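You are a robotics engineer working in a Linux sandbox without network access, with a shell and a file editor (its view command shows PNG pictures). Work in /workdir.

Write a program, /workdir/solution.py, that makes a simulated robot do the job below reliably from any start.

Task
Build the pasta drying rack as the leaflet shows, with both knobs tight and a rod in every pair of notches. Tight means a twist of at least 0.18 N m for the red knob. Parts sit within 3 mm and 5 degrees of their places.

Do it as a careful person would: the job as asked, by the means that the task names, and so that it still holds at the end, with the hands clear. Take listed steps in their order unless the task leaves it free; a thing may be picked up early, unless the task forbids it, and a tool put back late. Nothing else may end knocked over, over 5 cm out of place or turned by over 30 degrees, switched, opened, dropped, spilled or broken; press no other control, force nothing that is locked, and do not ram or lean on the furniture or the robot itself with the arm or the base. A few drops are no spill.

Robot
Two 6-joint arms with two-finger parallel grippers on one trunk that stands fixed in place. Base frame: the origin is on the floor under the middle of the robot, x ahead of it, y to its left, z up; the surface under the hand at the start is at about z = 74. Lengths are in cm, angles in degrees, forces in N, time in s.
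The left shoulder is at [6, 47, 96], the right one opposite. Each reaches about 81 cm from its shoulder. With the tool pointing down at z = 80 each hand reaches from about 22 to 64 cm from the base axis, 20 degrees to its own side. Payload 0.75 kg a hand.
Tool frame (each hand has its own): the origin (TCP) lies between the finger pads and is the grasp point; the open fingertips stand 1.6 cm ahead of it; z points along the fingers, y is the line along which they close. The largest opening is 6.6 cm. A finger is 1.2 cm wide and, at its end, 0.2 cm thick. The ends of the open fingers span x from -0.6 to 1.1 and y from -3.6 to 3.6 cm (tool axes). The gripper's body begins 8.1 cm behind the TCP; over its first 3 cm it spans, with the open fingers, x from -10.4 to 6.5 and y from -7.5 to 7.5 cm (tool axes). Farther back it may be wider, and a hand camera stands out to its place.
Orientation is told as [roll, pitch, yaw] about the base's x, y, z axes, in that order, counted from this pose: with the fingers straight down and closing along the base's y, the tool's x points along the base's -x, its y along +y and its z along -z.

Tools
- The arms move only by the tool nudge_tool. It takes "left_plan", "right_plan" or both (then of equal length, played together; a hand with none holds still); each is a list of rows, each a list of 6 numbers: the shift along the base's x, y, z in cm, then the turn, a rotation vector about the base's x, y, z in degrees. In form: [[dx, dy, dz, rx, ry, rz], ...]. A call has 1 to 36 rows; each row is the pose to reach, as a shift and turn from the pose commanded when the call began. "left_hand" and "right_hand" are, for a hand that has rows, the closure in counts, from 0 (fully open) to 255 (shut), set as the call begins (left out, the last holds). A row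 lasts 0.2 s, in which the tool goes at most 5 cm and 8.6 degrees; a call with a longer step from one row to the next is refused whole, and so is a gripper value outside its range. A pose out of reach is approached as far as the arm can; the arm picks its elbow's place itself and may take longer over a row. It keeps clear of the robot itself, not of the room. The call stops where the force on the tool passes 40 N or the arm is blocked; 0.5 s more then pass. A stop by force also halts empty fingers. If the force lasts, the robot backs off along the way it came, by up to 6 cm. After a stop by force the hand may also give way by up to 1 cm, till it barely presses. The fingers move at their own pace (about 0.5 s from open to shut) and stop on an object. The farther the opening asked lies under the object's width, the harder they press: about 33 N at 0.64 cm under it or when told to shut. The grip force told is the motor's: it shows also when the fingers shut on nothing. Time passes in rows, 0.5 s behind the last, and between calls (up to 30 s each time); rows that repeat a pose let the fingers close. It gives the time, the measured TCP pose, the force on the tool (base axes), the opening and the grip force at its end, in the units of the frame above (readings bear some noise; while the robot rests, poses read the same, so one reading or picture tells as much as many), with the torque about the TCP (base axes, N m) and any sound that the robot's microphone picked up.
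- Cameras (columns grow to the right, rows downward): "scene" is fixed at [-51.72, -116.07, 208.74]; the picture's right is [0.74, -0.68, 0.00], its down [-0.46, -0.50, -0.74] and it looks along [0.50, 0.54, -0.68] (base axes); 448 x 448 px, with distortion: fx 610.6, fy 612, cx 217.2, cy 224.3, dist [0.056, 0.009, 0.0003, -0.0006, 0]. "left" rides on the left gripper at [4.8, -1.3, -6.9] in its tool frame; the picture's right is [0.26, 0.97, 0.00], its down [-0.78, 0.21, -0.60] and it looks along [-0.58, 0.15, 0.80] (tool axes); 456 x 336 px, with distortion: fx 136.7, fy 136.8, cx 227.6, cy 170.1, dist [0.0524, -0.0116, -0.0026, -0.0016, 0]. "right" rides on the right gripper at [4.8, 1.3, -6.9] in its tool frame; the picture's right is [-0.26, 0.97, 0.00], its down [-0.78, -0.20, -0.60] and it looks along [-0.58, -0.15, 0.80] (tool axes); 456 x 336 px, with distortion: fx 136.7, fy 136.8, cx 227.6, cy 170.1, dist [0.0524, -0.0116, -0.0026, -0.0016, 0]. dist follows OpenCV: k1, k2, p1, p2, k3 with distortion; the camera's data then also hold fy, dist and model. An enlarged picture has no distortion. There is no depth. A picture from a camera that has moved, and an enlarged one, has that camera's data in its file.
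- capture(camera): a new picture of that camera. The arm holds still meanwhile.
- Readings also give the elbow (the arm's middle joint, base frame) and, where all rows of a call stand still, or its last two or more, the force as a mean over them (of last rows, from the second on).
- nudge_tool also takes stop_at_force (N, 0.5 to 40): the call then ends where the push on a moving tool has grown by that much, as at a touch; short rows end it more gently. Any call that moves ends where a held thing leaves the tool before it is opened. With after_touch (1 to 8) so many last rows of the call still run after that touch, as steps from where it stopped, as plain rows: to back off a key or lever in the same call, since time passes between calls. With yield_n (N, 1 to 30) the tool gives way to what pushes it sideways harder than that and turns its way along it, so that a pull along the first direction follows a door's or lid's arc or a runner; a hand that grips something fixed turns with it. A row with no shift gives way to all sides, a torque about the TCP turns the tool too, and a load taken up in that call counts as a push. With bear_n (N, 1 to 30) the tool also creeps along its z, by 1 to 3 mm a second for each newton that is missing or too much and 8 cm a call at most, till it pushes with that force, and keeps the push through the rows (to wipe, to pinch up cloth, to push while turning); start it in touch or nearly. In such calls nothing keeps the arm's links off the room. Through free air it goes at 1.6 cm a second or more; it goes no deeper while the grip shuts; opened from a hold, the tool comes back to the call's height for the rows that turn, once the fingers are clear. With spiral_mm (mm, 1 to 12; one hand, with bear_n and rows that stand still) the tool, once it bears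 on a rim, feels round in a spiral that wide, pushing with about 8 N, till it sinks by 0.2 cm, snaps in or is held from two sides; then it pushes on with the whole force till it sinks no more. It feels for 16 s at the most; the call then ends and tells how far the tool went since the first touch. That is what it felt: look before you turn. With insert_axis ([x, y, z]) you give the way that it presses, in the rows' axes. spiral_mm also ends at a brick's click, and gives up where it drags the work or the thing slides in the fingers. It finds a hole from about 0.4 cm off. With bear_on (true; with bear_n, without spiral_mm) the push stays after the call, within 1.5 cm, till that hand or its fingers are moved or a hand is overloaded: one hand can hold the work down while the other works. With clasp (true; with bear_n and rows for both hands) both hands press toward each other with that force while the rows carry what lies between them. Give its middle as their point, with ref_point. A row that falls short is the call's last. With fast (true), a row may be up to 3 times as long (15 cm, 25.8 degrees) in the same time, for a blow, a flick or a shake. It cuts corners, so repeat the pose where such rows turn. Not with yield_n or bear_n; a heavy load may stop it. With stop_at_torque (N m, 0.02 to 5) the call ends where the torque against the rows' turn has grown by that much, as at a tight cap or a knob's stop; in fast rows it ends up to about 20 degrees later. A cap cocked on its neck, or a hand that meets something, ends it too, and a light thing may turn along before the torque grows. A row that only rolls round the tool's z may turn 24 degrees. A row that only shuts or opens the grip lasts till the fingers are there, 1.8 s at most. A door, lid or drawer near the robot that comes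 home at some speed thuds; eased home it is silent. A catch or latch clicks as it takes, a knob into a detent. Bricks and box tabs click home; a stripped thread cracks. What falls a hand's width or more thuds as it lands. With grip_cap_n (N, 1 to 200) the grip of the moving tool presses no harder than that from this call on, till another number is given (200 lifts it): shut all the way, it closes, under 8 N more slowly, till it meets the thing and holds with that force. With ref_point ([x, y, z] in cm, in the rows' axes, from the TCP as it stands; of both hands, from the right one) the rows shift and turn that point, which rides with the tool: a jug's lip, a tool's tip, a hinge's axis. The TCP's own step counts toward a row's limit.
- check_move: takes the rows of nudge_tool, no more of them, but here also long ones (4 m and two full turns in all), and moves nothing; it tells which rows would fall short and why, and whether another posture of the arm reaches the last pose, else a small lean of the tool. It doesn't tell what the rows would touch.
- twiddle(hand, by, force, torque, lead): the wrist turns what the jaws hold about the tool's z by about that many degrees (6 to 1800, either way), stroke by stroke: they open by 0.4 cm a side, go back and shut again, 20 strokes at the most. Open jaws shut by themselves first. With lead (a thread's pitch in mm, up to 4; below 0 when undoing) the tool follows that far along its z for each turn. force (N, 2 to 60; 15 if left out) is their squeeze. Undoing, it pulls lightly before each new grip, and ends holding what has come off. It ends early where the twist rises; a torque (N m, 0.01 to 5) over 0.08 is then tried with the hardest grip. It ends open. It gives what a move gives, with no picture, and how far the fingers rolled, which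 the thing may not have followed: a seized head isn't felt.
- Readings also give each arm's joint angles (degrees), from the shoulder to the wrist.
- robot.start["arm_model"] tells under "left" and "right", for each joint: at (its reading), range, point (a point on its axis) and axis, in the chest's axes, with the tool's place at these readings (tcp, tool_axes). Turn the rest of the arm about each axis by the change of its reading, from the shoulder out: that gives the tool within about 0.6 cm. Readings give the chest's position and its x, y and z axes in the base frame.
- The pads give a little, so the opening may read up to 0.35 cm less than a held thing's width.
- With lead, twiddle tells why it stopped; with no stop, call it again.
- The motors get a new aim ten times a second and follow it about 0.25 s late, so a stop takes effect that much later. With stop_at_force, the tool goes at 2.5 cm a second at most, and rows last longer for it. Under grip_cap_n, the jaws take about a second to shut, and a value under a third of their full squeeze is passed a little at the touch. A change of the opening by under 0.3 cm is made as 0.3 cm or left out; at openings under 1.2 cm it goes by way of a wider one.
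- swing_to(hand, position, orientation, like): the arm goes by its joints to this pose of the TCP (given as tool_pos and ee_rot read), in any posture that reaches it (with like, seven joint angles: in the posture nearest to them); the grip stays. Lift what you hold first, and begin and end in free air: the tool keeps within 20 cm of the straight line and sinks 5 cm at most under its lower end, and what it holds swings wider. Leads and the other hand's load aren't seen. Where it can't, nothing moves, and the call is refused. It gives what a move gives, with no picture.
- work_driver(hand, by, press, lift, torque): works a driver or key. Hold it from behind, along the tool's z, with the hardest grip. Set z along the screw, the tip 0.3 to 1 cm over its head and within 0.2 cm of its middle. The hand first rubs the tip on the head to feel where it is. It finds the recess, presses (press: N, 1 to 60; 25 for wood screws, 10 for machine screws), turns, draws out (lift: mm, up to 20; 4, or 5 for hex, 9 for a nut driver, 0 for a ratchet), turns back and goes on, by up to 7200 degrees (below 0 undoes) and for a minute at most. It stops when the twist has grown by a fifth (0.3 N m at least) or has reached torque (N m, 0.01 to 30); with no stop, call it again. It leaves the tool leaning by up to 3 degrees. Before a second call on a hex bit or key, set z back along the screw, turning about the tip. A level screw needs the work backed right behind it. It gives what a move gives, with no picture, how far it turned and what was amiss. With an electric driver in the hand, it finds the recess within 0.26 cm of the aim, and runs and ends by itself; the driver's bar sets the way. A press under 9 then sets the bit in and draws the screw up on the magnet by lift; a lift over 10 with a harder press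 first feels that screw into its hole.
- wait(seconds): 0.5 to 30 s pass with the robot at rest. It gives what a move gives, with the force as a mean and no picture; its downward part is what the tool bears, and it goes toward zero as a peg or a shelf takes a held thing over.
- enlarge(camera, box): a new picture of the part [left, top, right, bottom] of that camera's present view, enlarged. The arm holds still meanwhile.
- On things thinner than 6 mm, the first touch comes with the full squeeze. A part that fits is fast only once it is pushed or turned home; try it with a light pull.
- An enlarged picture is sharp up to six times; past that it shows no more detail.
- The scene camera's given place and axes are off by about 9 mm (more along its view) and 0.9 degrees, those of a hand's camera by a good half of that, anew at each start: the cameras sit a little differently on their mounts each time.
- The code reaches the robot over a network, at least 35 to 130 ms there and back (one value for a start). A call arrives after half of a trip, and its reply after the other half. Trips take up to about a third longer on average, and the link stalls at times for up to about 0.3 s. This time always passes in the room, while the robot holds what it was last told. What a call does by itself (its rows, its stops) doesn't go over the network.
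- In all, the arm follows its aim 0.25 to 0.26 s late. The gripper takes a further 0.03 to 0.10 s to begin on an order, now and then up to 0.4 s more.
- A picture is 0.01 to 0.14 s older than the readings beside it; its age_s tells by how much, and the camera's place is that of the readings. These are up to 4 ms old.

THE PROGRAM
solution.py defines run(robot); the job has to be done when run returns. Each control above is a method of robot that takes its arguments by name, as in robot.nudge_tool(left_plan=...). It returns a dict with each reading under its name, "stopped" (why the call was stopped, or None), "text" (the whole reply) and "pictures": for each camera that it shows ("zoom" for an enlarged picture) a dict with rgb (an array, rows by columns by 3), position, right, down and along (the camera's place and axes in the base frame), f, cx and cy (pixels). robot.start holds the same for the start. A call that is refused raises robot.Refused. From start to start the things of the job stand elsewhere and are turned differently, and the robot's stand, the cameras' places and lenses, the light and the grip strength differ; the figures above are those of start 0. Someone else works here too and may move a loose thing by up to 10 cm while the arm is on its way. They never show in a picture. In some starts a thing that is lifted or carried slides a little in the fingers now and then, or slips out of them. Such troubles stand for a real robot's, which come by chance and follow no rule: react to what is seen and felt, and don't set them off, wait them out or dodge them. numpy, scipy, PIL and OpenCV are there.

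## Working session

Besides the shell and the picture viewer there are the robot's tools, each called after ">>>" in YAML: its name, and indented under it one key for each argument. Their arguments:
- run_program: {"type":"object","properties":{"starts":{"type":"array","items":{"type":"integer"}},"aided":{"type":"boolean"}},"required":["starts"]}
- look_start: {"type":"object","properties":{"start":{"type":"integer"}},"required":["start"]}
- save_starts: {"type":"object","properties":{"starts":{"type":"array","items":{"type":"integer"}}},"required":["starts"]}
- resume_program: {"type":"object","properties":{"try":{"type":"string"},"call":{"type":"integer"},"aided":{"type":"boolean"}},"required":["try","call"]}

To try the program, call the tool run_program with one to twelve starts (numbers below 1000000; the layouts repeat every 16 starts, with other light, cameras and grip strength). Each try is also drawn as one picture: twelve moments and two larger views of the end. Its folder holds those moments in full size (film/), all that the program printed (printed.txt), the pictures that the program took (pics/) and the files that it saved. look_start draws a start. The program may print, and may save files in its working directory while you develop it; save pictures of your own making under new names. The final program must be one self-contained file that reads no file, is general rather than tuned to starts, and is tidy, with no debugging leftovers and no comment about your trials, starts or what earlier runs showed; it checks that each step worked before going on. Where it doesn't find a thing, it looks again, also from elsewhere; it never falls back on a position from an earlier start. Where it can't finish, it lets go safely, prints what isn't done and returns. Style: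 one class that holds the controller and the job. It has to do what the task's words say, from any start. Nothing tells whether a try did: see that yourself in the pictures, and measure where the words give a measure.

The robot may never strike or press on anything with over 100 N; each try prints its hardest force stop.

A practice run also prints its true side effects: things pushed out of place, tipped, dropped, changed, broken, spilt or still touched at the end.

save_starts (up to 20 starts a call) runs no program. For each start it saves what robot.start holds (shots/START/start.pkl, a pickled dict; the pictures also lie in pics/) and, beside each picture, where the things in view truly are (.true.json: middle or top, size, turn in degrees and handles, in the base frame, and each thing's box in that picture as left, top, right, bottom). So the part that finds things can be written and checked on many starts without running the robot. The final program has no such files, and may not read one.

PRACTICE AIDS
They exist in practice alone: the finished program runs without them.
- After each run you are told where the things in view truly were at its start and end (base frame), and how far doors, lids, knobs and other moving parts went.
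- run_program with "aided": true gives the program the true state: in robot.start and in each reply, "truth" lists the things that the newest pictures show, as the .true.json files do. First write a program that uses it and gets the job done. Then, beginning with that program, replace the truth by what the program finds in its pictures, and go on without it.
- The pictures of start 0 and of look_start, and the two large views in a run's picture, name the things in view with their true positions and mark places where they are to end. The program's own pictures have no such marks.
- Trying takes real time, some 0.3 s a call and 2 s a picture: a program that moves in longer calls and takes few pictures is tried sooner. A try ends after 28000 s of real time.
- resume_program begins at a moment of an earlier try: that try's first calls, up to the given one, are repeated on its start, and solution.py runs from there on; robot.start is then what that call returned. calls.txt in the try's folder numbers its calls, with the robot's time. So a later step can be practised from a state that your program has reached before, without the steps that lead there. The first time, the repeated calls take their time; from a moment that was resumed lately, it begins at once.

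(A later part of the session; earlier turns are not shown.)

```bash
cd /workdir; wc -l src/*.py dev/*.py; tail -30 runs/013_start12/mock.txt
```

```text
   150 src/a_head.py
    29 src/b_init.py
    69 src/b_models.py
   176 src/c_vision.py
    38 src/d_kin.py
   145 src/e_state.py
   161 src/f_motion.py
   179 src/g_plan.py
   172 src/h_survey.py
   283 src/i_grasp.py
   157 src/j_site.py
   278 src/k_job.py
     3 dev/build.py
    24 dev/col.py
    26 dev/col2.py
   105 dev/dbg.py
    31 dev/dims.py
    20 dev/dims2.py
    40 dev/dims3.py
     3 dev/ed.py
    23 dev/err1.py
    29 dev/err2.py
    32 dev/fric.py
    26 dev/grip.py
    32 dev/grip2.py
    26 dev/kin1.py
    76 dev/lib0.py
    31 dev/mock.py
    12 dev/mont.py
    14 dev/sag.py
    10 dev/t1.py
     6 dev/t2.py
    14 dev/t3.py
    14 dev/t4.py
    16 dev/t5.py
    15 dev/t6.py
    26 dev/tdet.py
    23 dev/util.py
    27 dev/views.py
   132 dev/vis0.py
  2673 total
[181 158s]  drive right 2 1.1s  at [ 34.36 -36.98  95.81] miss [ 0. -0.  0. -0. -0. -0.] q [-0. -0. -0. -0. -0.  0.] F 0 o 2.6
[183 160s]  pushed 10 [ 34.36 -36.98  95.81] 0
[183 160s] LOWERED True [-0.   0.  -0.1  0.   0.   0. ]
[185 162s]  drive right 4 1.3s  at [ 34.36 -36.98 101.81] miss [-0.  0. -0.  0.  0.  0.] q [ 0.  0. -0.  0. -0. -0.] F 0 o 3.7011764705882353
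[186 162s] FILLED bearer 2 0.00 [0. 0. 0. 0. 0. 0.]
[186 162s] FILL knob
[186 162s] GRASP right knob 1 11
[187 164s]  drive right 22 2.5s  at [ 24.8  -22.57  81.93] miss [ 0.  0.  0.  0. -0. -0.] q [-0. -0. -0.  0.  0. -0.] F 0 o 4.995294117647059
[187 164s]  settled True [ 0.  0.  0.  0. -0.  0.]
[189 165s]  drive right 2 1.1s  at [ 24.68 -22.73  79.44] miss [ 0.02 -0.01  0.   -0.   -0.   -0.11] q [-0.05 -0.   -0.    0.    0.    0.06] F 0 o 4.995294117647059
[189 165s]  settled True [ 0.02 -0.01 -0.   -0.   -0.   -0.11]
[191 167s]  drive right 3 1.1s  at [ 24.56 -22.99  75.95] miss [ 0.  0.  0.  0. -0. -0.] q [-0. -0. -0.  0.  0. -0.] F 0 o 4.995294117647059
[191 167s]  settled True [ 0.  0.  0. -0. -0. -0.]
[192 167s]  gripped 3.0
[193 169s]  drive right 5 1.3s  at [ 24.56 -22.99  81.95] miss [ 0.  0.  0.  0. -0.  0.] q [ 0. -0. -0.  0.  0. -0.] F 0 o 3.0
[195 172s]  drive right 30 3.7s  at [ 42.82 -15.56 101.36] miss [ 0.  0. -0. -0.  0.  0.] q [-0.  0. -0.  0.  0. -0.] F 0 o 3.0
[196 173s]  drive right 3 1.1s  at [ 43.87 -13.29  99.36] miss [-0.  0. -0.  0.  0.  0.] q [-0.  0. -0.  0.  0. -0.] F 0 o 3.0
[198 175s]  drive right 2 1.3s  at [ 42.82 -15.56  98.96] miss [ 0. -0. -0. -0. -0.  0.] q [-0.  0. -0. -0.  0. -0.] F 0 o 3.0
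[198 175s]  settled True [-0. -0. -0.  0. -0.  0.]
[200 175s]  drive right 1 0.7s  at [ 42.82 -15.56  98.51] miss [ 0. -0. -0. -0.  0.  0.] q [-0.  0. -0. -0.  0. -0.] F 0 o 3.0
[200 175s]  settled True [-0. -0. -0.  0. -0.  0.]
[201 178s]  rolled True 160 twist 0 o 3.0 z 98.51
[203 180s]  drive right 4 1.3s  at [ 42.82 -15.56 104.51] miss [-0.  0. -0. -0.  0.  0.] q [ 0.  0. -0. -0.  0. -0.] F 0 o 4.089411764705882
[204 180s] FILLED knob 1 0.05 [ 0.   -0.    0.05  0.    0.    0.  ]
[204 180s] FILL knob
[204 180s] GRASP right knob 2 33
[205 181s]  drive right 3 1.1s  at [ 42.82 -15.56 107.5 ] miss [ 0.  0. -0. -0.  0.  0.] q [ 0.  0. -0. -0.  0. -0.] F 0 o 4.089411764705882
[206 182s]  drive right 3 1.3s  at [ 42.82 -15.56 110.5 ] miss [ 0.  0. -0. -0.  0.  0.] q [ 0.  0.  0. -0. -0. -0.] F 0 o 4.089411764705882
[207 184s]  drive right 3 1.7s  at [ 42.64 -15.72 113.31] miss [ 0.  0. -0. -0.  0.  0.] q [ 0.  0.  0. -0. -0. -0.] F 0 o 4.089411764705882
[208 185s]  drive right 3 1.5s  at [ 41.58 -16.62 115.07] miss [ 0.  0. -0. -0.  0. -0.] q [ 0.  0.  0.  0. -0.  0.] F 0 o 4.089411764705882
```

```bash
cd /workdir; cat src/a_head.py src/b_init.py src/g_plan.py
```

```text
"""Builds the pasta drying rack: tray, uprights, bearers, knobs and rods, in the leaflet's order.

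Every part has a small 3-D model whose edges are fitted to the hand cameras' pictures. One Kalman
filter holds the poses of the parts together with the joint offsets and camera mounts of both arms,
so the arms calibrate themselves while they work. Lengths are in cm, angles in radians unless named
otherwise, and a pose is a 4x4 matrix.
"""
from types import SimpleNamespace

import cv2
import numpy as np
from scipy.linalg import eigvalsh
from scipy.sparse.csgraph import shortest_path
from scipy.spatial.transform import Rotation

HANDS = ("right", "left")
TABLE_Z, PLATFORM_X, PLATFORM_Z, PLATFORM_MARGIN = 74.0, 16.5, 83.5, 2.0
SHOULDER = {"right": np.array([6.0, -47.0, 96.0]), "left": np.array([6.0, 47.0, 96.0])}
UPPER_ARM, FOREARM, HAND, ELBOW_BEND = np.hypot(30, 5.955), 30.0, 20.0, np.arctan2(5.955, 30)
JOINT_LIMITS = np.radians([[-100, -60, 2, -172, -102, -172], [100, 69, 172, 172, 123, 172]])
JOINT_SIGNS = {"right": np.ones(6), "left": np.array([-1, 1, 1, -1, 1, -1])}
JOINT_STICTION = np.radians([0.12, 0.73, 0.34, 0.12, 0.2, 0.15])
SMALLEST_STEP = np.radians([0.11, 0.05, 0.05, 0.06, 0.06, 0.1])
JOINT_STIFFNESS = 100 * np.array([43, 265, 300, 10, 37, 10.0])  # N cm per radian
JOINT_LEVERS = np.array([45, 45, 35, 15, 20, 10])
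TOOL_DOWN = np.diag([-1.0, 1.0, -1.0, 1.0])
MAX_OPENING = 6.6
FINGERTIP = np.array([0.3, 0.0, 1.46])
APPROACH, RELEASE, SITE_LIMIT = 6.0, 1.1, 40
PICTURE = np.array([456, 336])
CELL = 1 / 3
MAP_X, MAP_Y = np.meshgrid(np.arange(14, 92, CELL), np.arange(-95, 85, CELL), indexing="ij")

PINE, WALNUT, RED, STEEL, BLACK, ANY, GREEN = range(7)

BASE_TOP, SOCKET_X, SOCKET_HALF = 2.6, 11.5, 1.03
POST_LENGTH, FOOT_TENON, HEAD_TENON, STUD = 17.0, 2.0, 1.72, 0.8
BEARER_TOP, NOTCH_FLOOR, NOTCH_HALF = 1.8, 0.9, 0.55
NOTCHES = (3.2, 6.0, 8.8, 11.6)
ROD_RADIUS, CAUGHT = 0.5, 0.55  # CAUGHT: a knob's height over its bearer once the thread has taken

# Rough hulls for keeping clear: the corners of a box, and a radius round it.
HULLS = {"base": ((-14, -6.5, 0), (14, 6.5, 2.9), 0.0), "tray": ((-9, -5, 0), (9, 5, 1.8), 0.0),
         "upright": ((-1.3, -1.3, -2), (1.3, 1.3, 19.2), 0.0), "bearer": ((-12.9, -1.3, 0), (12.9, 1.3, 1.8), 0.0),
         "knob": ((-0.4, -0.4, 1.1), (0.4, 0.4, 1.1), 1.15), "rod": ((0, 0, -14), (0, 0, 14), 0.55)}
# Fitting: the leading point, its height over the seat at first touch and when let go, how well to aim, where to look
# from, how hard to press, how far the part may have slid in the fingers, and the points by which its seat is judged.
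FITTING = {kind: SimpleNamespace(**dict(zip("tip entry last play degrees view force slide marks".split(), values)))
           for kind, *values in (
               ("tray", (0, 0, 0), 0.6, -0.1, 0.12, 0.8, (0, 0, -2), 2, (2.5, 15), [(7, 4, 0), (-7, 4, 0), (0, -4, 0)]),
               ("upright", (0, 0, -FOOT_TENON), FOOT_TENON, -0.1, 0.08, 0.7, (0, 0, -3), 10, (2.5, 12), [(0, 0, 0), (0, 0, 5)]),
               ("bearer", (0, 0, 0), BEARER_TOP + STUD, -0.1, 0.08, 0.7, (0, 4, 0), 10, (1, 12), [(5, 0, 0), (-5, 0, 0)]),
               ("knob", (0, 0, 0), STUD, CAUGHT, 0.06, 1.0, (-2.5, 0, 0), 4, (0.4, 5), [(0, 0, 0), (0, 0, 2)]),
               ("rod", (0, 0, 0), 1.0, 0.15, 0.13, 0.45, (0, 0, -1), 0, (3, 15), [(0, 0, SOCKET_X), (0, 0, -SOCKET_X)]))}
MISFIT = 0.45
STROKE = 160  # degrees either way
TWIST_ASKED, TWIST_ENOUGH, TWIST_AIM = 0.18, 0.22, 0.27  # N m
PART_COUNTS = {"base": 1, "tray": 1, "upright": 2, "bearer": 2, "knob": 2, "rod": 8}


def shift(x=0.0, y=0.0, z=0.0):
    """Pose(s) of a pure translation."""
    place = np.stack(np.broadcast_arrays(x, y, z), -1)
    pose = np.tile(np.eye(4), place.shape[:-1] + (1, 1))
    pose[..., :3, 3] = place
    return pose


def turn(axis, angle):
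    """Pose(s) of a rotation about the x, y or z axis."""
    i, j = {"x": (1, 2), "y": (2, 0), "z": (0, 1)}[axis]
    pose = np.tile(np.eye(4), np.shape(angle) + (1, 1))
    pose[..., i, i] = pose[..., j, j] = np.cos(angle)
    pose[..., j, i] = np.sin(angle)
    pose[..., i, j] = -np.sin(angle)
    return pose


def spin(axis, degrees):
    return turn(axis, np.radians(degrees))


def invert(pose):
    return np.linalg.inv(pose)


def carry(pose, points):
    """Points of a frame, told in the frame that the pose(s) are given in."""
    return points @ np.swapaxes(pose[..., :3, :3], -1, -2) + pose[..., None, :3, 3]


def to_pose(twist):
    """Pose from a shift and a rotation vector."""
    pose = shift(*twist[:3])
    pose[:3, :3] = cv2.Rodrigues(np.array(twist[3:], float))[0]
    return pose


def to_twist(pose):
    return np.r_[pose[:3, 3], Rotation.from_matrix(pose[:3, :3]).as_rotvec()]


def gap(start, end):
    """Shift and turn, in the base's axes, that lead from one pose to another."""
    return np.r_[end[:3, 3] - start[:3, 3], Rotation.from_matrix(end[:3, :3] @ start[:3, :3].T).as_rotvec()]


def advance(pose, step):
    """The pose after a shift and turn given in the base's axes."""
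    moved = to_pose(step) @ pose
    moved[:3, 3] = pose[:3, 3] + step[:3]
    return moved


def adjoint(pose):
    """Matrix that takes a small twist from a frame to its parent frame."""
    matrix = np.zeros((6, 6))
    matrix[:3, :3] = matrix[3:, 3:] = pose[:3, :3]
    matrix[:3, 3:] = np.cross(pose[:3, 3], pose[:3, :3].T).T
    return matrix


def variance(shifts, degrees):
    """Covariance of a twist from the standard deviations of its shifts and turns."""
    return np.diag(np.r_[np.broadcast_to(shifts, 3), np.radians(np.broadcast_to(degrees, 3))] ** 2)


def upright_tool(x, y, z, yaw=0.0, lean=0.0):
    """Pose(s) of a tool that points down, turned by `yaw` and leaning forward by `lean` degrees."""
    return shift(x, y, z) @ spin("z", yaw) @ spin("y", -np.asarray(lean)) @ TOOL_DOWN


def ramp(value, zero, one):
    return np.clip((value - zero) / (one - zero), 0, 1)


# How each part shows from above: material, half length, half width, and the ways it can lie on the table.
LYING = {"base": (PINE, 14, 6.5, [np.eye(4)]), "tray": (STEEL, 9, 5, [np.eye(4)]),
         "upright": (PINE, 10.3, 1.3, [shift(z=1.3) @ spin("y", a) @ shift(z=-z) for a in (90, -90) for z in (7.5, 9.2)]),
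         "bearer": (WALNUT, 12.9, 1.3, [np.eye(4)]),
         "knob": (RED, 1.4, 1.4, [np.eye(4)]),
         "rod": (PINE, 14.6, 0.5, [shift(z=1.3) @ spin("y", 90)])}
# Further ways in which a part can lie after a fall.
TUMBLED = {"bearer": [shift(z=z) @ spin("x", a) @ shift(z=-0.9) for a, z in ((90, 1.3), (180, 0.9), (270, 1.3))],
           "knob": [shift(z=2.2) @ spin("x", 180), *(shift(z=1.5) @ spin("z", range(0, 360, 30)) @ spin("y", 90) @ shift(z=-1.1))]}
SYMMETRY = {kind: spin("z", np.arange(0, 360, step))
            for kind, step in dict(base=180, tray=180, upright=90, bearer=180, knob=30, rod=30).items()}
SYMMETRY["rod"] = np.vstack([SYMMETRY["rod"], spin("x", 180) @ SYMMETRY["rod"]])


class RackBuilder:
    """Finds the parts, plans and drives both arms, and does the job."""

    def __init__(self, robot):
        self.robot = robot
        self.random = np.random.default_rng(1)
        self.shapes = self.part_shapes()
        self.grasps = self.part_grasps()
        self.things, self.cov = [], np.zeros((0, 0))
        self.right, self.left = self.arms = [self.add(name, "arm") for name in HANDS]
        for arm in self.arms:
            arm.bias, arm.lag, arm.load = np.zeros(6), np.zeros(6), None
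            arm.green = (-0.27, -0.15, 105.0)
            self.cov[arm.slot, arm.slot] = np.diag(np.radians([0.7, 0.3, 0.3, 2.2, 2.2, 2.2]) ** 2)
        self.note(robot.start)
        for arm in self.arms:
            picture = robot.start["pictures"][arm.name]
            axes = Rotation.from_matrix(np.column_stack([picture[key] for key in ("right", "down", "along")]))
            place = to_pose(np.r_[picture["position"], axes.as_rotvec()])
            arm.lens = SimpleNamespace(focal=picture["f"], centre=np.array([picture["cx"], picture["cy"]]))
            arm.camera = self.add(f"{arm.name} camera", "camera")
            self.put(arm.camera, arm, invert(self.where(arm)) @ place, 0.4, 0.6)
        self.parts = [self.add(f"{kind} {i + 1}", kind) for kind, count in PART_COUNTS.items() for i in range(count)]
        self.base = self.parts[0]
        self.seats = self.rack_seats()
        self.table, self.to_leaflet, self.to_rest = None, np.full(MAP_X.shape, 99.0), np.full(MAP_X.shape, 99.0)
        self.reserved = np.zeros(MAP_X.shape, bool)
        self.stalls = 0

    # ------------------------------------------------------------------ keeping clear, and paths

    @staticmethod
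    def hand_spheres(arm, opening):
        """Rows of x, y, z and radius that cover the gripper, in the tool's frame."""
        fingers = [(1.25, (0.05, 0.55), 0.1, 0.25), (0.5, (-0.2, 0.65), 0.28, 0.38), (-0.6, (-0.45, 0.7), 0.58, 0.55),
                   (-2.0, (-0.8, 0.7), 1.0, 0.85), (-3.7, (-1.3, 0.9), 1.4, 1.2), (-5.7, (-2.0, 1.6), 1.6, 1.6)]
        side = 1.5 if arm.name == "right" else -1.5
        return np.array([(x, s * (opening / 2 + y), z, r) for z, xs, y, r in fingers for x in xs for s in (-1, 1)]
                        + [(x, y, -9.8, 1.8) for x in (-1.8, 0.8) for y in (-6.1, -3.1, 0, 3.1, 6.1)]
                        + [(5.5, side, -8.6, 1.5), (3.3, side, -9.0, 1.2), (-8.2, 0, -11.5, 3.4), (-5, 0, -12.5, 2.6),
                           (-0.7, 0, -12.5, 3.8), (0, 0, -16.5, 3.8), (0, 0, -20, 4.0)])

    def body(self, arm, joints, opening, loaded=True):
        """Centres and radii of spheres that cover an arm, and what it holds, at many joint sets."""
        spheres = self.hand_spheres(arm, opening)
        if loaded and arm.load:
            low, high, rounding = HULLS[arm.load.kind]
            radius = rounding + np.min(np.subtract(high, low)) * 0.65 + 0.2
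            axes = [np.linspace(a, b, 2 + int((b - a) / 2.4)) if b - a > 3 else [(a + b) / 2] for a, b in zip(low, high)]
            points = carry(arm.load.pose, np.stack(np.meshgrid(*axes), -1).reshape(-1, 3))
            spheres = np.vstack([spheres, np.c_[points, np.full(len(points), radius)]])
        links = self.links(arm.name, joints)
        along = np.arange(5, 31, 5.0)[:, None]
        points = [carry(links[6], spheres[:, :3]), carry(links[3], along * (-1, 0, 0)), carry(links[1], along[2:] * (0, 0, 1))]
        return np.concatenate(points, -2), np.r_[spheres[:, 3], np.full(10, 4.2)]

    @staticmethod
    def lookup(layer, points):
        """Values of a table map under points."""
        rows = np.clip((points[..., 0] - MAP_X[0, 0]) / CELL + 0.5, 0, layer.shape[0] - 1).astype(int)
        columns = np.clip((points[..., 1] - MAP_Y[0, 0]) / CELL + 0.5, 0, layer.shape[1] - 1).astype(int)
        return layer[rows, columns]

    @staticmethod
    def to_hull(kind, pose, points):
        low, high, rounding = HULLS[kind]
        points = (points - pose[:3, 3]) @ pose[:3, :3]
        return np.linalg.norm(points - np.clip(points, low, high), axis=-1) - rounding

    def obstacles(self, *ignore):
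        """Kinds and poses of the parts that lie or stand somewhere."""
        return [(part.kind, self.where(part)) for part in self.parts
                if not part.lost and part not in ignore and part.parent not in self.arms]

    def room(self, points, obstacles):
        """Distance of points from the table, the robot's platform and all that stands on the table."""
        x, height = points[..., 0], points[..., 2] - TABLE_Z
        free = np.minimum(height, np.hypot((x - PLATFORM_X).clip(0), (points[..., 2] - PLATFORM_Z).clip(0)) - PLATFORM_MARGIN)
        free = np.minimum(free, np.hypot(self.lookup(self.to_rest, points), np.maximum(height - 1.7, 0)))
        free = np.minimum(free, np.hypot(self.lookup(self.to_leaflet, points), np.maximum(height - 32, 0)))
        for kind, pose in obstacles:
            near = height < pose[2, 3] - TABLE_Z + 12 + 19 * abs(pose[2, 2]) * (kind in ("upright", "rod"))
            free[near] = np.minimum(free[near], self.to_hull(kind, pose, points[near]))
        return free

    def clearance(self, arm, joints, opening, obstacles, loaded=True, other_arm=True):
        """Free distance round each sphere of an arm at many joint sets, with the spheres' radii."""
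        points, radii = self.body(arm, joints, opening, loaded)
        free = self.room(points, obstacles)
        column = np.linalg.norm(points[..., :-10, :] - SHOULDER[arm.name] + (0, 0, 4), axis=-1) - 11
        free[..., :-10] = np.minimum(free[..., :-10], column)
        if other_arm:
            other = self.other(arm)
            low, high = points.min((0, 1)) - 10, points.max((0, 1)) + 10
            for centre, radius in zip(*self.body(other, other.joints + other.bias, other.opening)):
                if (centre > low).all() and (centre < high).all():
                    free = np.minimum(free, np.linalg.norm(points - centre, axis=-1) - radius)
        return free - radii, radii

    def other(self, arm):
        return self.left if arm is self.right else self.right

    def postures(self, arm, stages):
        """Joints for the first of some arrays of tool poses, and what it costs to reach them all; inf if out of reach."""
        choices = []
        for roll in (0, np.pi):
            joints = [self.inverse(arm.name, stages[0], roll)]
            joints += [self.inverse(arm.name, poses, joints[0][..., 3]) for poses in stages[1:]]
            joints = np.array(joints)
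            room = np.minimum(joints - JOINT_LIMITS[0], JOINT_LIMITS[1] - joints).min(-1)
            bend = joints[..., 2] - ELBOW_BEND
            cost = (4 * np.exp(-8 * room.clip(0)) + 30 * np.exp(-7 * bend.clip(0)) + 0.4 * np.abs(joints[..., 3])
                    + 3 * np.exp(-(joints[..., 4] / 0.3) ** 2) + 3 * np.abs(joints - joints[0])[..., 3])
            choices.append((joints, np.where((room > 0.05) & (bend > 0.3), cost, np.inf).max(0)))
        (joints, cost), (flipped, flipped_cost) = choices
        return np.where((cost <= flipped_cost)[:, None], joints, flipped), np.minimum(cost, flipped_cost)

    def rate(self, arm, stages, opening, obstacles, loaded=False):
        """Like `postures`, with a cost for passing near things, and inf for touching them."""
        joints, cost = self.postures(arm, stages)
        opening = np.broadcast_to(opening, cost.shape)
        for width in np.unique(opening):
            for stage in joints[:2]:
                index = np.flatnonzero(np.isfinite(cost) & (opening == width))
                if len(index):
                    free, radii = self.clearance(arm, stage[index], width, obstacles, loaded, False)
                    cost[index] += np.where(free.min(1) > 0, np.exp(-4 * free.clip(0) / (radii + 0.2)).sum(1), np.inf)
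        return joints, cost

    @staticmethod
    def segment(start, end):
        """Joint sets from one to another. The forearm doesn't roll while the wrist is straight, as poses can't tell it."""
        joints = np.linspace(start, end, 3 + int(np.linalg.norm((end - start) * JOINT_LEVERS) / 2.2))
        share = np.r_[0, np.cumsum(ramp(np.abs(joints[1:, 4] + joints[:-1, 4]), 0.4, 1.0) + 1e-3)]
        joints[:, 3] = start[3] + (end[3] - start[3]) * share / share[-1]
        return joints[1:]

    def route(self, arm, goal, opening):
        """Joint waypoints to a goal that keep well clear of everything, or None."""
        start, obstacles = arm.joints + arm.bias, self.obstacles()

        def free(joints):
            return self.clearance(arm, joints, opening, obstacles)[0].min(1)

        def apart(a, b):
            return np.linalg.norm((a - b) * JOINT_LEVERS, axis=-1)

        ends = free(np.array([start, goal]))

        def needed(joints):
            near_ends = np.minimum(ends[0] + 0.06 * margin * apart(joints, start), ends[1] + 0.06 * margin * apart(joints, goal))
            return np.minimum(near_ends - 0.5, margin)

        def passable(a, b):
            joints = self.segment(a, b)
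            return (free(joints) > needed(joints)).all()

        def exits(joints):
            x, y, z, back = self.random.normal((0, 0, 6, 6), (5, 5, 6, 4), (30, 4)).T
            return self.inverse(arm.name, shift(x, y, z) @ self.forward(arm.name, joints) @ shift(z=-back), joints[3])

        for scatter, margin in ((0.15, 3), (0.3, 2.5), (0.5, 2), (0.3, 1.2)):
            if passable(start, goal):
                return self.segment(start, goal)
            nodes = start + self.random.uniform(-0.4, 1.4, (150, 1)).clip(0, 1) * (goal - start)
            nodes += scatter * self.random.normal((0, -0.6, 0, 0, 0, 0), 1, (150, 6))
            nodes = np.vstack([nodes, exits(start), exits(goal)]).clip(*JOINT_LIMITS * 0.97)
            nodes = np.vstack([start, goal, nodes[(free(nodes) > needed(nodes) + 0.5) & (nodes[:, 2] > 0.5) & (np.abs(nodes[:, 4]) > 0.4)]])
            lengths, checked = apart(nodes[:, None], nodes) + 6, set()
            for _ in range(120):
                before = shortest_path(lengths, indices=1, return_predecessors=True)[1]
                if before[0] < 0:
                    break
                path = [0]
                while path[-1] != 1:
                    path.append(before[path[-1]])
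                for a, b in zip(path, path[1:]):
                    if (a, b) not in checked and not passable(nodes[a], nodes[b]):
                        lengths[a, b] = lengths[b, a] = 0
                        break
                    checked.add((a, b))
                else:
                    return np.vstack([self.segment(nodes[a], nodes[b]) for a, b in zip(path, path[1:])])
        return None

    def travel(self, arm, goal, opening=None):
        """Takes the arm to true joint angles round all obstacles, setting the fingers on the way."""
        options = {} if opening is None else {f"{arm.name}_hand": self.counts(opening)}
        for _ in range(4):
            path = self.route(arm, goal, max(arm.opening, opening or 0))
            if path is None:
                self.raise_by(arm, 3)
            elif self.drive(arm, path, **options) and np.abs(arm.joints + arm.bias - goal).max() < 0.5:
                return
        raise RuntimeError(f"the {arm.name} arm found no way")

    def go(self, arm, pose, opening=None):
        """Takes the tool to a pose, or to one above it if there is no room."""
        joints, cost = self.postures(arm, [shift(z=np.arange(0, 16, 3)) @ pose])
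        free = self.clearance(arm, joints[0], MAX_OPENING, self.obstacles(), other_arm=False)[0].min(1)
        self.travel(arm, joints[0, np.argmax(np.minimum(free, 3.5) - 99 * np.isinf(cost))], opening)

    def withdraw(self, arm):
        """Takes an arm out to its own side."""
        pose = upright_tool(33, 0.9 * SHOULDER[arm.name][1] - 8 * (arm is self.right), 104)
        if np.linalg.norm(gap(self.where(arm), pose)) > 2:
            self.go(arm, pose)
```

```bash
cd /workdir; cat src/i_grasp.py
```

```text
    # ------------------------------------------------------------------ grasping

    @staticmethod
    def part_grasps():
        """Ways to hold each kind of part, as tool poses in its frame. From `final` ones it can be fitted."""
        def ways(frames, stations, depth, width, play, cost=0.0, final=False, yaws=(0, 180), pitches=(-20, 0, 20)):
            return [(frame @ shift(x, 0, -depth) @ spin("z", yaw) @ spin("y", pitch) @ TOOL_DOWN @ shift(*-FINGERTIP),
                     width, width + play, cost + abs(pitch) / 40, final)
                    for frame in np.reshape(frames, (-1, 4, 4)) for x in stations for yaw in yaws for pitch in pitches]

        round_rod, round_post = SYMMETRY["rod"] @ spin("y", -90), SYMMETRY["upright"] @ spin("y", -90)
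        round_bearer = shift(z=0.9) @ spin("x", (0, 180, 90, 270))
        round_knob = SYMMETRY["knob"] @ shift(z=1.1)
        knob_sides = spin("z", np.arange(0, 360, 30)) @ shift(z=1.0) @ spin("y", 90)
        halves, walls = spin("z", (0, 180)), (-10.2, -7.4, -4.6, 4.6, 7.4, 10.2)
        table = {
            "base": ways(halves @ shift(0, 5.45, 3.05), (0,), 0.42, 0.6, 2.2, pitches=(-10, 0, 10))
            + ways(halves @ shift(13.3, 0, BASE_TOP) @ spin("z", 90), (0,), 0.9, 1.47, 1.6, 1, pitches=(-20, -10, 0, 10, 20)),
            "tray": ways(halves @ shift(0, -4.9, 1.8), (-3.8,), 1.15, 0.2, 2.4, 0, True, yaws=(0,))
            + ways(halves @ shift(0, 4.9, 1.8), (-3.8,), 1.15, 0.2, 2.4, 4, True, yaws=(0,))
            + ways(halves @ shift(8.9, 0, 1.8) @ spin("z", 90), (0,), 1.15, 0.2, 2.4, 5),
            "upright": ways(round_post, (3.7,), 0.7, 2.6, 2.0, 0, True, yaws=(0,), pitches=(21, 27))
            + ways(round_post, (4.3,), 0.7, 2.6, 2.0, 2, True, yaws=(0,), pitches=(15, 21))
            + ways(round_post, (2.5, 8.5, 14.5), 0.7, 2.6, 2.0, 1),
            "bearer": ways(halves @ round_bearer[0], (1,), 0.55, 2.6, 2.0, 0, True, yaws=(0,))
            + ways(halves @ round_bearer[0], (1,), 0.0, 2.6, 2.0, 1, True, yaws=(0,))
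            + ways(round_bearer[:2], walls, 0.6, 2.6, 2.0, 2) + ways(round_bearer[2:], (-1.7, 1.7, *walls), 0.8, 1.8, 2.0, 2),
            "knob": ways(round_knob, (-FINGERTIP[0],), 0.6, 3.0, 2.0, 0, True, yaws=(0,), pitches=(0,))
            + ways(round_knob, (0,), 0.6, 3.0, 2.0, 1, yaws=(0,), pitches=(-20, 20))
            + ways(round_knob @ spin("x", 180), (0,), 0.3, 3.0, 2.0, 2, yaws=(0,)) + ways(knob_sides, (0,), 0.5, 3.0, 2.0, 2),
            "rod": ways(round_rod, (-7.3,), 1.0, 1.0, 1.6, 0, True, yaws=(0,))
            + ways(round_rod, (-7.3,), 0.52, 1.0, 1.6, 2, True, yaws=(0,))
            + ways(round_rod, (-3.5, 0), 1.0, 1.0, 1.6, 1) + ways(round_rod, (-11.7,), 1.0, 1.0, 1.6, 1.5)
            + ways(round_rod, (-11.7, -3.5, 0), 0.52, 1.0, 1.6, 3)}
        names = ("poses", "width", "opening", "cost", "final")
        return {kind: SimpleNamespace(**dict(zip(names, map(np.array, zip(*rows))))) for kind, rows in table.items()}

    def reframe(self, part, change):
        """Describes a symmetric part by an equivalent pose."""
        matrix = np.eye(len(self.cov))
        matrix[part.slot, part.slot] = adjoint(invert(change))
        part.pose, self.cov = part.pose @ change, matrix @ self.cov @ matrix.T

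    def level(self, part):
        """Turns the frame of a lying round part about its axis until its x points up."""
        up = self.where(part)[2]
        if part.kind in ("rod", "knob") and abs(up[2]) < 0.7:
            self.reframe(part, turn("z", np.arctan2(up[1], up[0])))

    def grip_poses(self, kind, pose):
        """The tool's poses for all grasps of a part. Close to the robot's platform they lean away from it."""
        poses = pose @ self.grasps[kind].poses
        near = ramp(poses[:, 0, 3], 27, 23) * ramp(poses[:, 2, 3], 84, 80) * (kind != "base")
        return poses @ shift(*FINGERTIP) @ spin("x", 15 * near * poses[:, 0, 1]) @ shift(*-FINGERTIP)

    def pickings(self, arm, kind, pose, obstacles):
        """What each grasp costs for taking a part from where it lies; inf if it can't be done. Setbacks vary the choice."""
        grasps = self.grasps[kind]
        poses, cost = self.grip_poses(kind, pose), np.full(len(grasps.cost), np.inf)
        index = np.flatnonzero(poses[:, 2, 2] < -0.4)
        poses = poses[index]
        cost[index] = self.rate(arm, [poses @ shift(z=-APPROACH), poses, shift(z=5) @ poses], grasps.opening[index], obstacles)[1]
        cost[index] += 6 * (1 + poses[:, 2, 2]) + max(self.stalls - 1, 0) * self.random.uniform(0, 2, len(index))
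        return cost + grasps.cost

    def placings(self, arm, kind, target, holds, obstacles):
        """For each hold: cost, approach joints and symmetry of the best way to put a part at a target."""
        poses = (target @ SYMMETRY[kind] @ holds[:, None]).reshape(-1, 4, 4)
        cost, joints = np.full(len(poses), np.inf), np.zeros((len(poses), 6))
        index = np.flatnonzero(poses[:, 2, 2] < -0.15)
        poses = poses[index]
        stages, cost[index] = self.rate(arm, [shift(z=4) @ poses, poses, poses @ shift(z=-APPROACH)],
                                        self.grasps[kind].width.max() + RELEASE, obstacles)
        cost[index] += 3 * (1 + poses[:, 2, 2]) + 0.3 * np.abs(stages[0, :, 5])
        joints[index] = stages[0]
        best = cost.reshape(len(holds), -1).argmin(1)
        flat = best + len(SYMMETRY[kind]) * np.arange(len(holds))
        return cost[flat], joints[flat], SYMMETRY[kind][best]

    def meeting(self, giver, kind, hold, wanted):
        """Plans a handover to a grasp of finite `wanted` cost: the giver's joints and the grasp, or None."""
        taker, grasps = self.other(giver), self.grasps[kind]
        ours, theirs = [self.hand_spheres(arm, grasps.opening.max()) for arm in (giver, taker)]
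        index = self.random.permutation(np.flatnonzero(np.isfinite(wanted)))[:150]
        holds = invert(hold) @ grasps.poses[index]
        room = np.min([np.linalg.norm(carry(shift(z=a) @ holds @ shift(z=-b), theirs[:, :3])[:, :, None] - ours[:, :3], axis=-1)
                       - theirs[:, 3:] - ours[:, 3] for a, b in ((0, 0), (3, 0), (0, 3), (0, 6))], (0, 2, 3))
        price = wanted[index] + 4 * np.exp(-room.clip(0))
        keep = [i for i in np.argsort(price) if room[i] > 0.35][:40]
        if not keep:
            return None
        side = np.sign(SHOULDER[giver.name][1])
        x, y, z, yaw, lean, roll = self.random.uniform((26, -8, 90, -10, 0, -180), (42, 20, 108, 120, 100, 180), (900, 6)).T
        poses = upright_tool(x, side * y, z, -side * yaw, lean) @ spin("z", roll)
        joints, cost = self.postures(giver, [poses, poses @ shift(z=-APPROACH)])
        cost += 0.4 * np.abs(joints[0, :, 5]) + (z - 90) / 20
        best = np.argsort(cost)[:200]
        goals = (poses[best, None] @ holds[keep]).reshape(-1, 4, 4)
        answers, extra = self.postures(taker, [goals @ shift(z=-APPROACH), goals])
        total = (cost[best, None] + price[keep]).ravel() + extra + 0.4 * np.abs(answers[0, :, 5])
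        obstacles = self.obstacles()
        for choice in np.argsort(total)[:min(150, np.isfinite(total).sum())]:
            give, take = joints[:, best[choice // len(keep)]], answers[:, choice]
            centre = self.forward(giver.name, give[0]) @ invert(hold)
            ends = carry(centre, np.linspace(*HULLS[kind][:2], 12))
            (a, a_radii), (b, b_radii) = self.body(giver, give[0], 3, False), self.body(taker, take[1], 3, False)
            apart = np.linalg.norm(a[:, None] - b, axis=-1) - a_radii[:, None] - b_radii
            free = [self.clearance(arm, q, 3, obstacles, False, False)[0].min() for arm, q in ((giver, give), (taker, take))]
            free += [self.room(ends, obstacles).min() - 3, apart[-10:].min(), apart[:, -10:].min()]
            if min(free) > 2.5:
                return give[0], index[keep[choice % len(keep)]]
        return None

    def close_on(self, arm, part, index):
        """Goes to a part, finds it anew and shuts the fingers on it by one of its grasps."""
        grasps = self.grasps[part.kind]
        goal = self.grip_poses(part.kind, self.where(part))[index]
        self.travel(arm, self.postures(arm, [goal[None] @ shift(z=-APPROACH), goal[None]])[0][0, 0], grasps.opening[index])
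        for back in (APPROACH, 2.5 + (grasps.width[index] > 1.5)):
            self.settle(arm, goal @ shift(z=-back), tolerance=(0.3, 0.3, 0.8), degrees=2, tries=2)
            if not self.track(self.photograph(arm), part, (0.1, 0.1, 0.03 if part.kind == "rod" else 0.002), (0.03, 0.03, 0.5)):
                self.mislay(part, "is not where it was")
            goal = self.grip_poses(part.kind, self.where(part))[index]
        self.glide(arm, goal, 0.4)
        self.settle(arm, goal, tolerance=(0.3, 0.3, 0.15), degrees=2, tries=1)
        if np.linalg.norm(gap(self.where(arm), goal)[:3]) < 0.8:
            self.set_fingers(arm, 0)
        if not -0.5 < arm.opening - grasps.width[index] < 0.35:
            self.set_fingers(arm, grasps.opening[index])
            self.glide(arm, goal @ shift(z=-APPROACH))
            self.mislay(part, "could not be gripped")

    def mislay(self, part, reason):
        """Gives up on a part's pose; a part in a hand is measured there instead."""
        if part.parent not in self.arms:
            part.lost = True
        raise RuntimeError(f"{part.name} {reason}")

    def take_up(self, arm, part, index):
        """Notes that a part now rides in a hand, centred between the fingers."""
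        hold, nominal = self.relation(arm, part)[0], self.grasps[part.kind].poses[index]
        miss = to_twist(invert(nominal) @ hold) * (1, 0, 1, 0, 1, 0)
        self.put(part, arm, invert(nominal @ to_pose(miss)), 0.01, 0.01)
        self.loosen(part, (0.25, 0.06, 0.25), (3, 3, 1.5), self.where(arm))
        arm.load, arm.grasp, arm.stance, part.fallen = part, index, self.stance(part.kind, invert(nominal)), False

    def stance(self, kind, pose):
        """The middle and the long axis of a part at a pose."""
        shape = self.shapes[kind]
        return carry(pose, (shape.low + shape.high)[None] / 2)[0], pose[:3, 0 if kind in ("tray", "bearer") else 2]

    def holds_well(self, arm):
        """Whether the load still sits in the fingers about as it was to be gripped."""
        (middle, axis), (distance, degrees) = self.stance(arm.load.kind, arm.load.pose), FITTING[arm.load.kind].slide
        return np.linalg.norm(middle - arm.stance[0]) < distance and abs(axis @ arm.stance[1]) > np.cos(np.radians(degrees))

    def in_hand(self, arm):
        """Measures the load in the fingers, however it may have slid, and returns the picture."""
        part, view = arm.load, self.photograph(arm)
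        if not self.track(view, part, (0.05, 0.006, 0.05), (0.3, 0.7, 0.12), self.where(arm)):
            x, pitch = np.mgrid[-1.5:2:1.5, -60:61:10].reshape(2, -1)
            pose = part.pose
            if not self.recognise(part, shift(x, 0, 0.8) @ spin("y", pitch) @ shift(z=-0.8) @ pose, [view], 0.4, 3, arm):
                self.put(part, arm, pose, 0.4, 3)
                raise RuntimeError(f"{part.name} does not show in the {arm.name} hand")
        return view

    def pick(self, arm, part, index):
        if arm.load:
            self.lay_aside(arm, self.where(self.base))
        self.withdraw(self.other(arm))
        self.close_on(arm, part, index)
        self.take_up(arm, part, index)
        self.raise_by(arm, 6)
        self.in_hand(arm)

    def hand_over(self, giver, joints, index):
        part, taker = giver.load, self.other(giver)
        self.withdraw(taker)
        self.travel(giver, joints)
        self.in_hand(giver)
        self.close_on(taker, part, index)
        self.take_up(taker, part, index)
        self.release(giver, 2.0)
        self.withdraw(giver)
        self.in_hand(taker)

    def release(self, arm, play=RELEASE):
        """Opens the fingers a little and draws them back."""
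        arm.load = None
        self.set_fingers(arm, arm.opening + play)
        self.glide(arm, self.where(arm) @ shift(z=-APPROACH))

    # ------------------------------------------------------------------ bringing parts to where they are needed

    def parking_place(self, arm, part, hold, site):
        """Where an arm can lay a part so that the right hand can take it later: its pose and the joints, or None."""
        _, half_length, half_width, lying = LYING[part.kind]
        others = [p for p in self.parts if not p.lost and p is not part and p.parent not in self.arms]
        taken = self.covered(others, 0) | self.reserved | ~self.table | (self.to_rest == 0) | (self.to_leaflet < 3)
        room = self.distances(taken)
        x, y, yaw = np.mgrid[22:73:1.5, -85:10:1.5, 0:360:15 if half_length > 2 else 360].reshape(3, -1)
        spots = shift(x, y, TABLE_Z) @ spin("z", yaw)
        spots = spots[self.lookup(room, spots[:, :3, 3]) > 2 + half_width]
        footprint = np.array([(a, b, 0) for a in np.linspace(-1, 1, 11) for b in (-1, 0, 1)]) * (half_length, half_width, 0)
        free = self.lookup(room, carry(spots, footprint))
        spots, free = spots[free.min(1) > 2.4], free[free.min(1) > 2.4]
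        flat = lying[0] @ SYMMETRY[part.kind]
        poses = spots @ flat[np.argmin((flat @ hold)[:, 2, 2])]
        if not len(poses):
            return None
        cost = self.postures(arm, [poses @ hold])[1] + 0.4 * free.mean(1) + 30 * np.exp(-free.min(1))
        cost += np.abs(np.linalg.norm((spots[:, :3, 3] - SHOULDER["right"])[:, :2], axis=1) - 40) / 10
        order = list(PART_COUNTS)
        later = [(p.kind, self.where(p)) for p in others if order.index(p.kind) >= order.index(part.kind)]
        later += self.rack_obstacles(site, part.kind)
        for _ in range(40):
            choice = cost.argmin()
            if not np.isfinite(cost[choice]):
                break
            pose = poses[choice]
            price, joints, symmetry = self.placings(arm, part.kind, pose, hold[None], self.obstacles(part))
            if price[0] < 7 and self.pickings(self.right, part.kind, pose, later)[self.grasps[part.kind].final].min() < 6:
                return pose @ symmetry[0], joints[0]
            cost[np.linalg.norm((poses - pose) * (10, 10, 10, 1), axis=(1, 2)) < 4.5] = np.inf
        return None

    def lay_down(self, arm, pose, joints):
        part = arm.load
        self.withdraw(self.other(arm))
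        self.travel(arm, joints)
        self.track(self.photograph(arm), part, (0.05, 0.006, 0.05), (0.3, 0.7, 0.12), self.where(arm))
        self.glide(arm, shift(z=0.8) @ pose @ invert(part.pose), 0.4)
        self.glide(arm, shift(z=-0.1) @ pose @ invert(part.pose), 0.3, free=False)
        self.put(part, None, advance(pose, gap(pose, self.where(part)) * (1, 1, 0, 0, 0, 1)), (0.3, 0.3, 0.01), (0.03, 0.03, 2))
        self.release(arm, 2.0)
        if not self.track(self.photograph(arm), part, (0.05, 0.05, 0.05 * (part.kind == "rod")), (0, 0, 0.3)):
            part.fallen = True
            self.mislay(part, "is not where it was laid")

    def lay_aside(self, arm, site):
        place = self.parking_place(arm, arm.load, invert(arm.load.pose), site)
        if not place:
            raise RuntimeError(f"there is no room to lay {arm.load.name} aside")
        self.lay_down(arm, *place)

    def fetch(self, part, wanted, site):
        """Gets a part into the right hand by a grasp of finite `wanted` cost, regrasping if need be."""
        grasps = self.grasps[part.kind]
        for _ in range(7):
            holder = part.parent if part.parent in self.arms else None
            if holder is self.right and np.isfinite(wanted[holder.grasp]) and self.holds_well(holder):
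                return
            if holder is None:
                self.pick(*self.best_pick(part, wanted))
                continue
            plan = holder is self.left and self.meeting(holder, part.kind, invert(part.pose), wanted)
            place = not plan and part.kind != "rod" and self.parking_place(holder, part, invert(part.pose), site)
            if place:
                self.lay_down(holder, *place)
                continue
            for _ in range(0 if plan else 8):
                plan = self.meeting(holder, part.kind, invert(part.pose), grasps.cost + 6 * self.random.random(len(wanted)))
                if plan and (holder is self.left or self.meeting(self.left, part.kind, grasps.poses[plan[1]], wanted)):
                    break
            if not plan:
                break
            self.hand_over(holder, *plan)
        raise RuntimeError(f"{part.name} could not be brought into the right hand")

    def best_pick(self, part, wanted):
        """The arm, part and grasp with which to start fetching a part."""
        self.level(part)
        right, left = [self.pickings(arm, part.kind, self.where(part), self.obstacles(part)) for arm in self.arms]
        if np.isfinite(right + wanted).any():
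            return self.right, part, np.argmin(right + wanted)
        if part.kind == "rod" or not np.isfinite(right).any():
            for index in np.argsort(left)[:min(12, np.isfinite(left).sum())]:
                if self.meeting(self.left, part.kind, self.grasps[part.kind].poses[index], wanted):
                    return self.left, part, index
        if not np.isfinite([right, left]).any():
            self.mislay(part, "is out of reach")
        return (self.right, part, right.argmin()) if np.isfinite(right).any() else (self.left, part, left.argmin())
```

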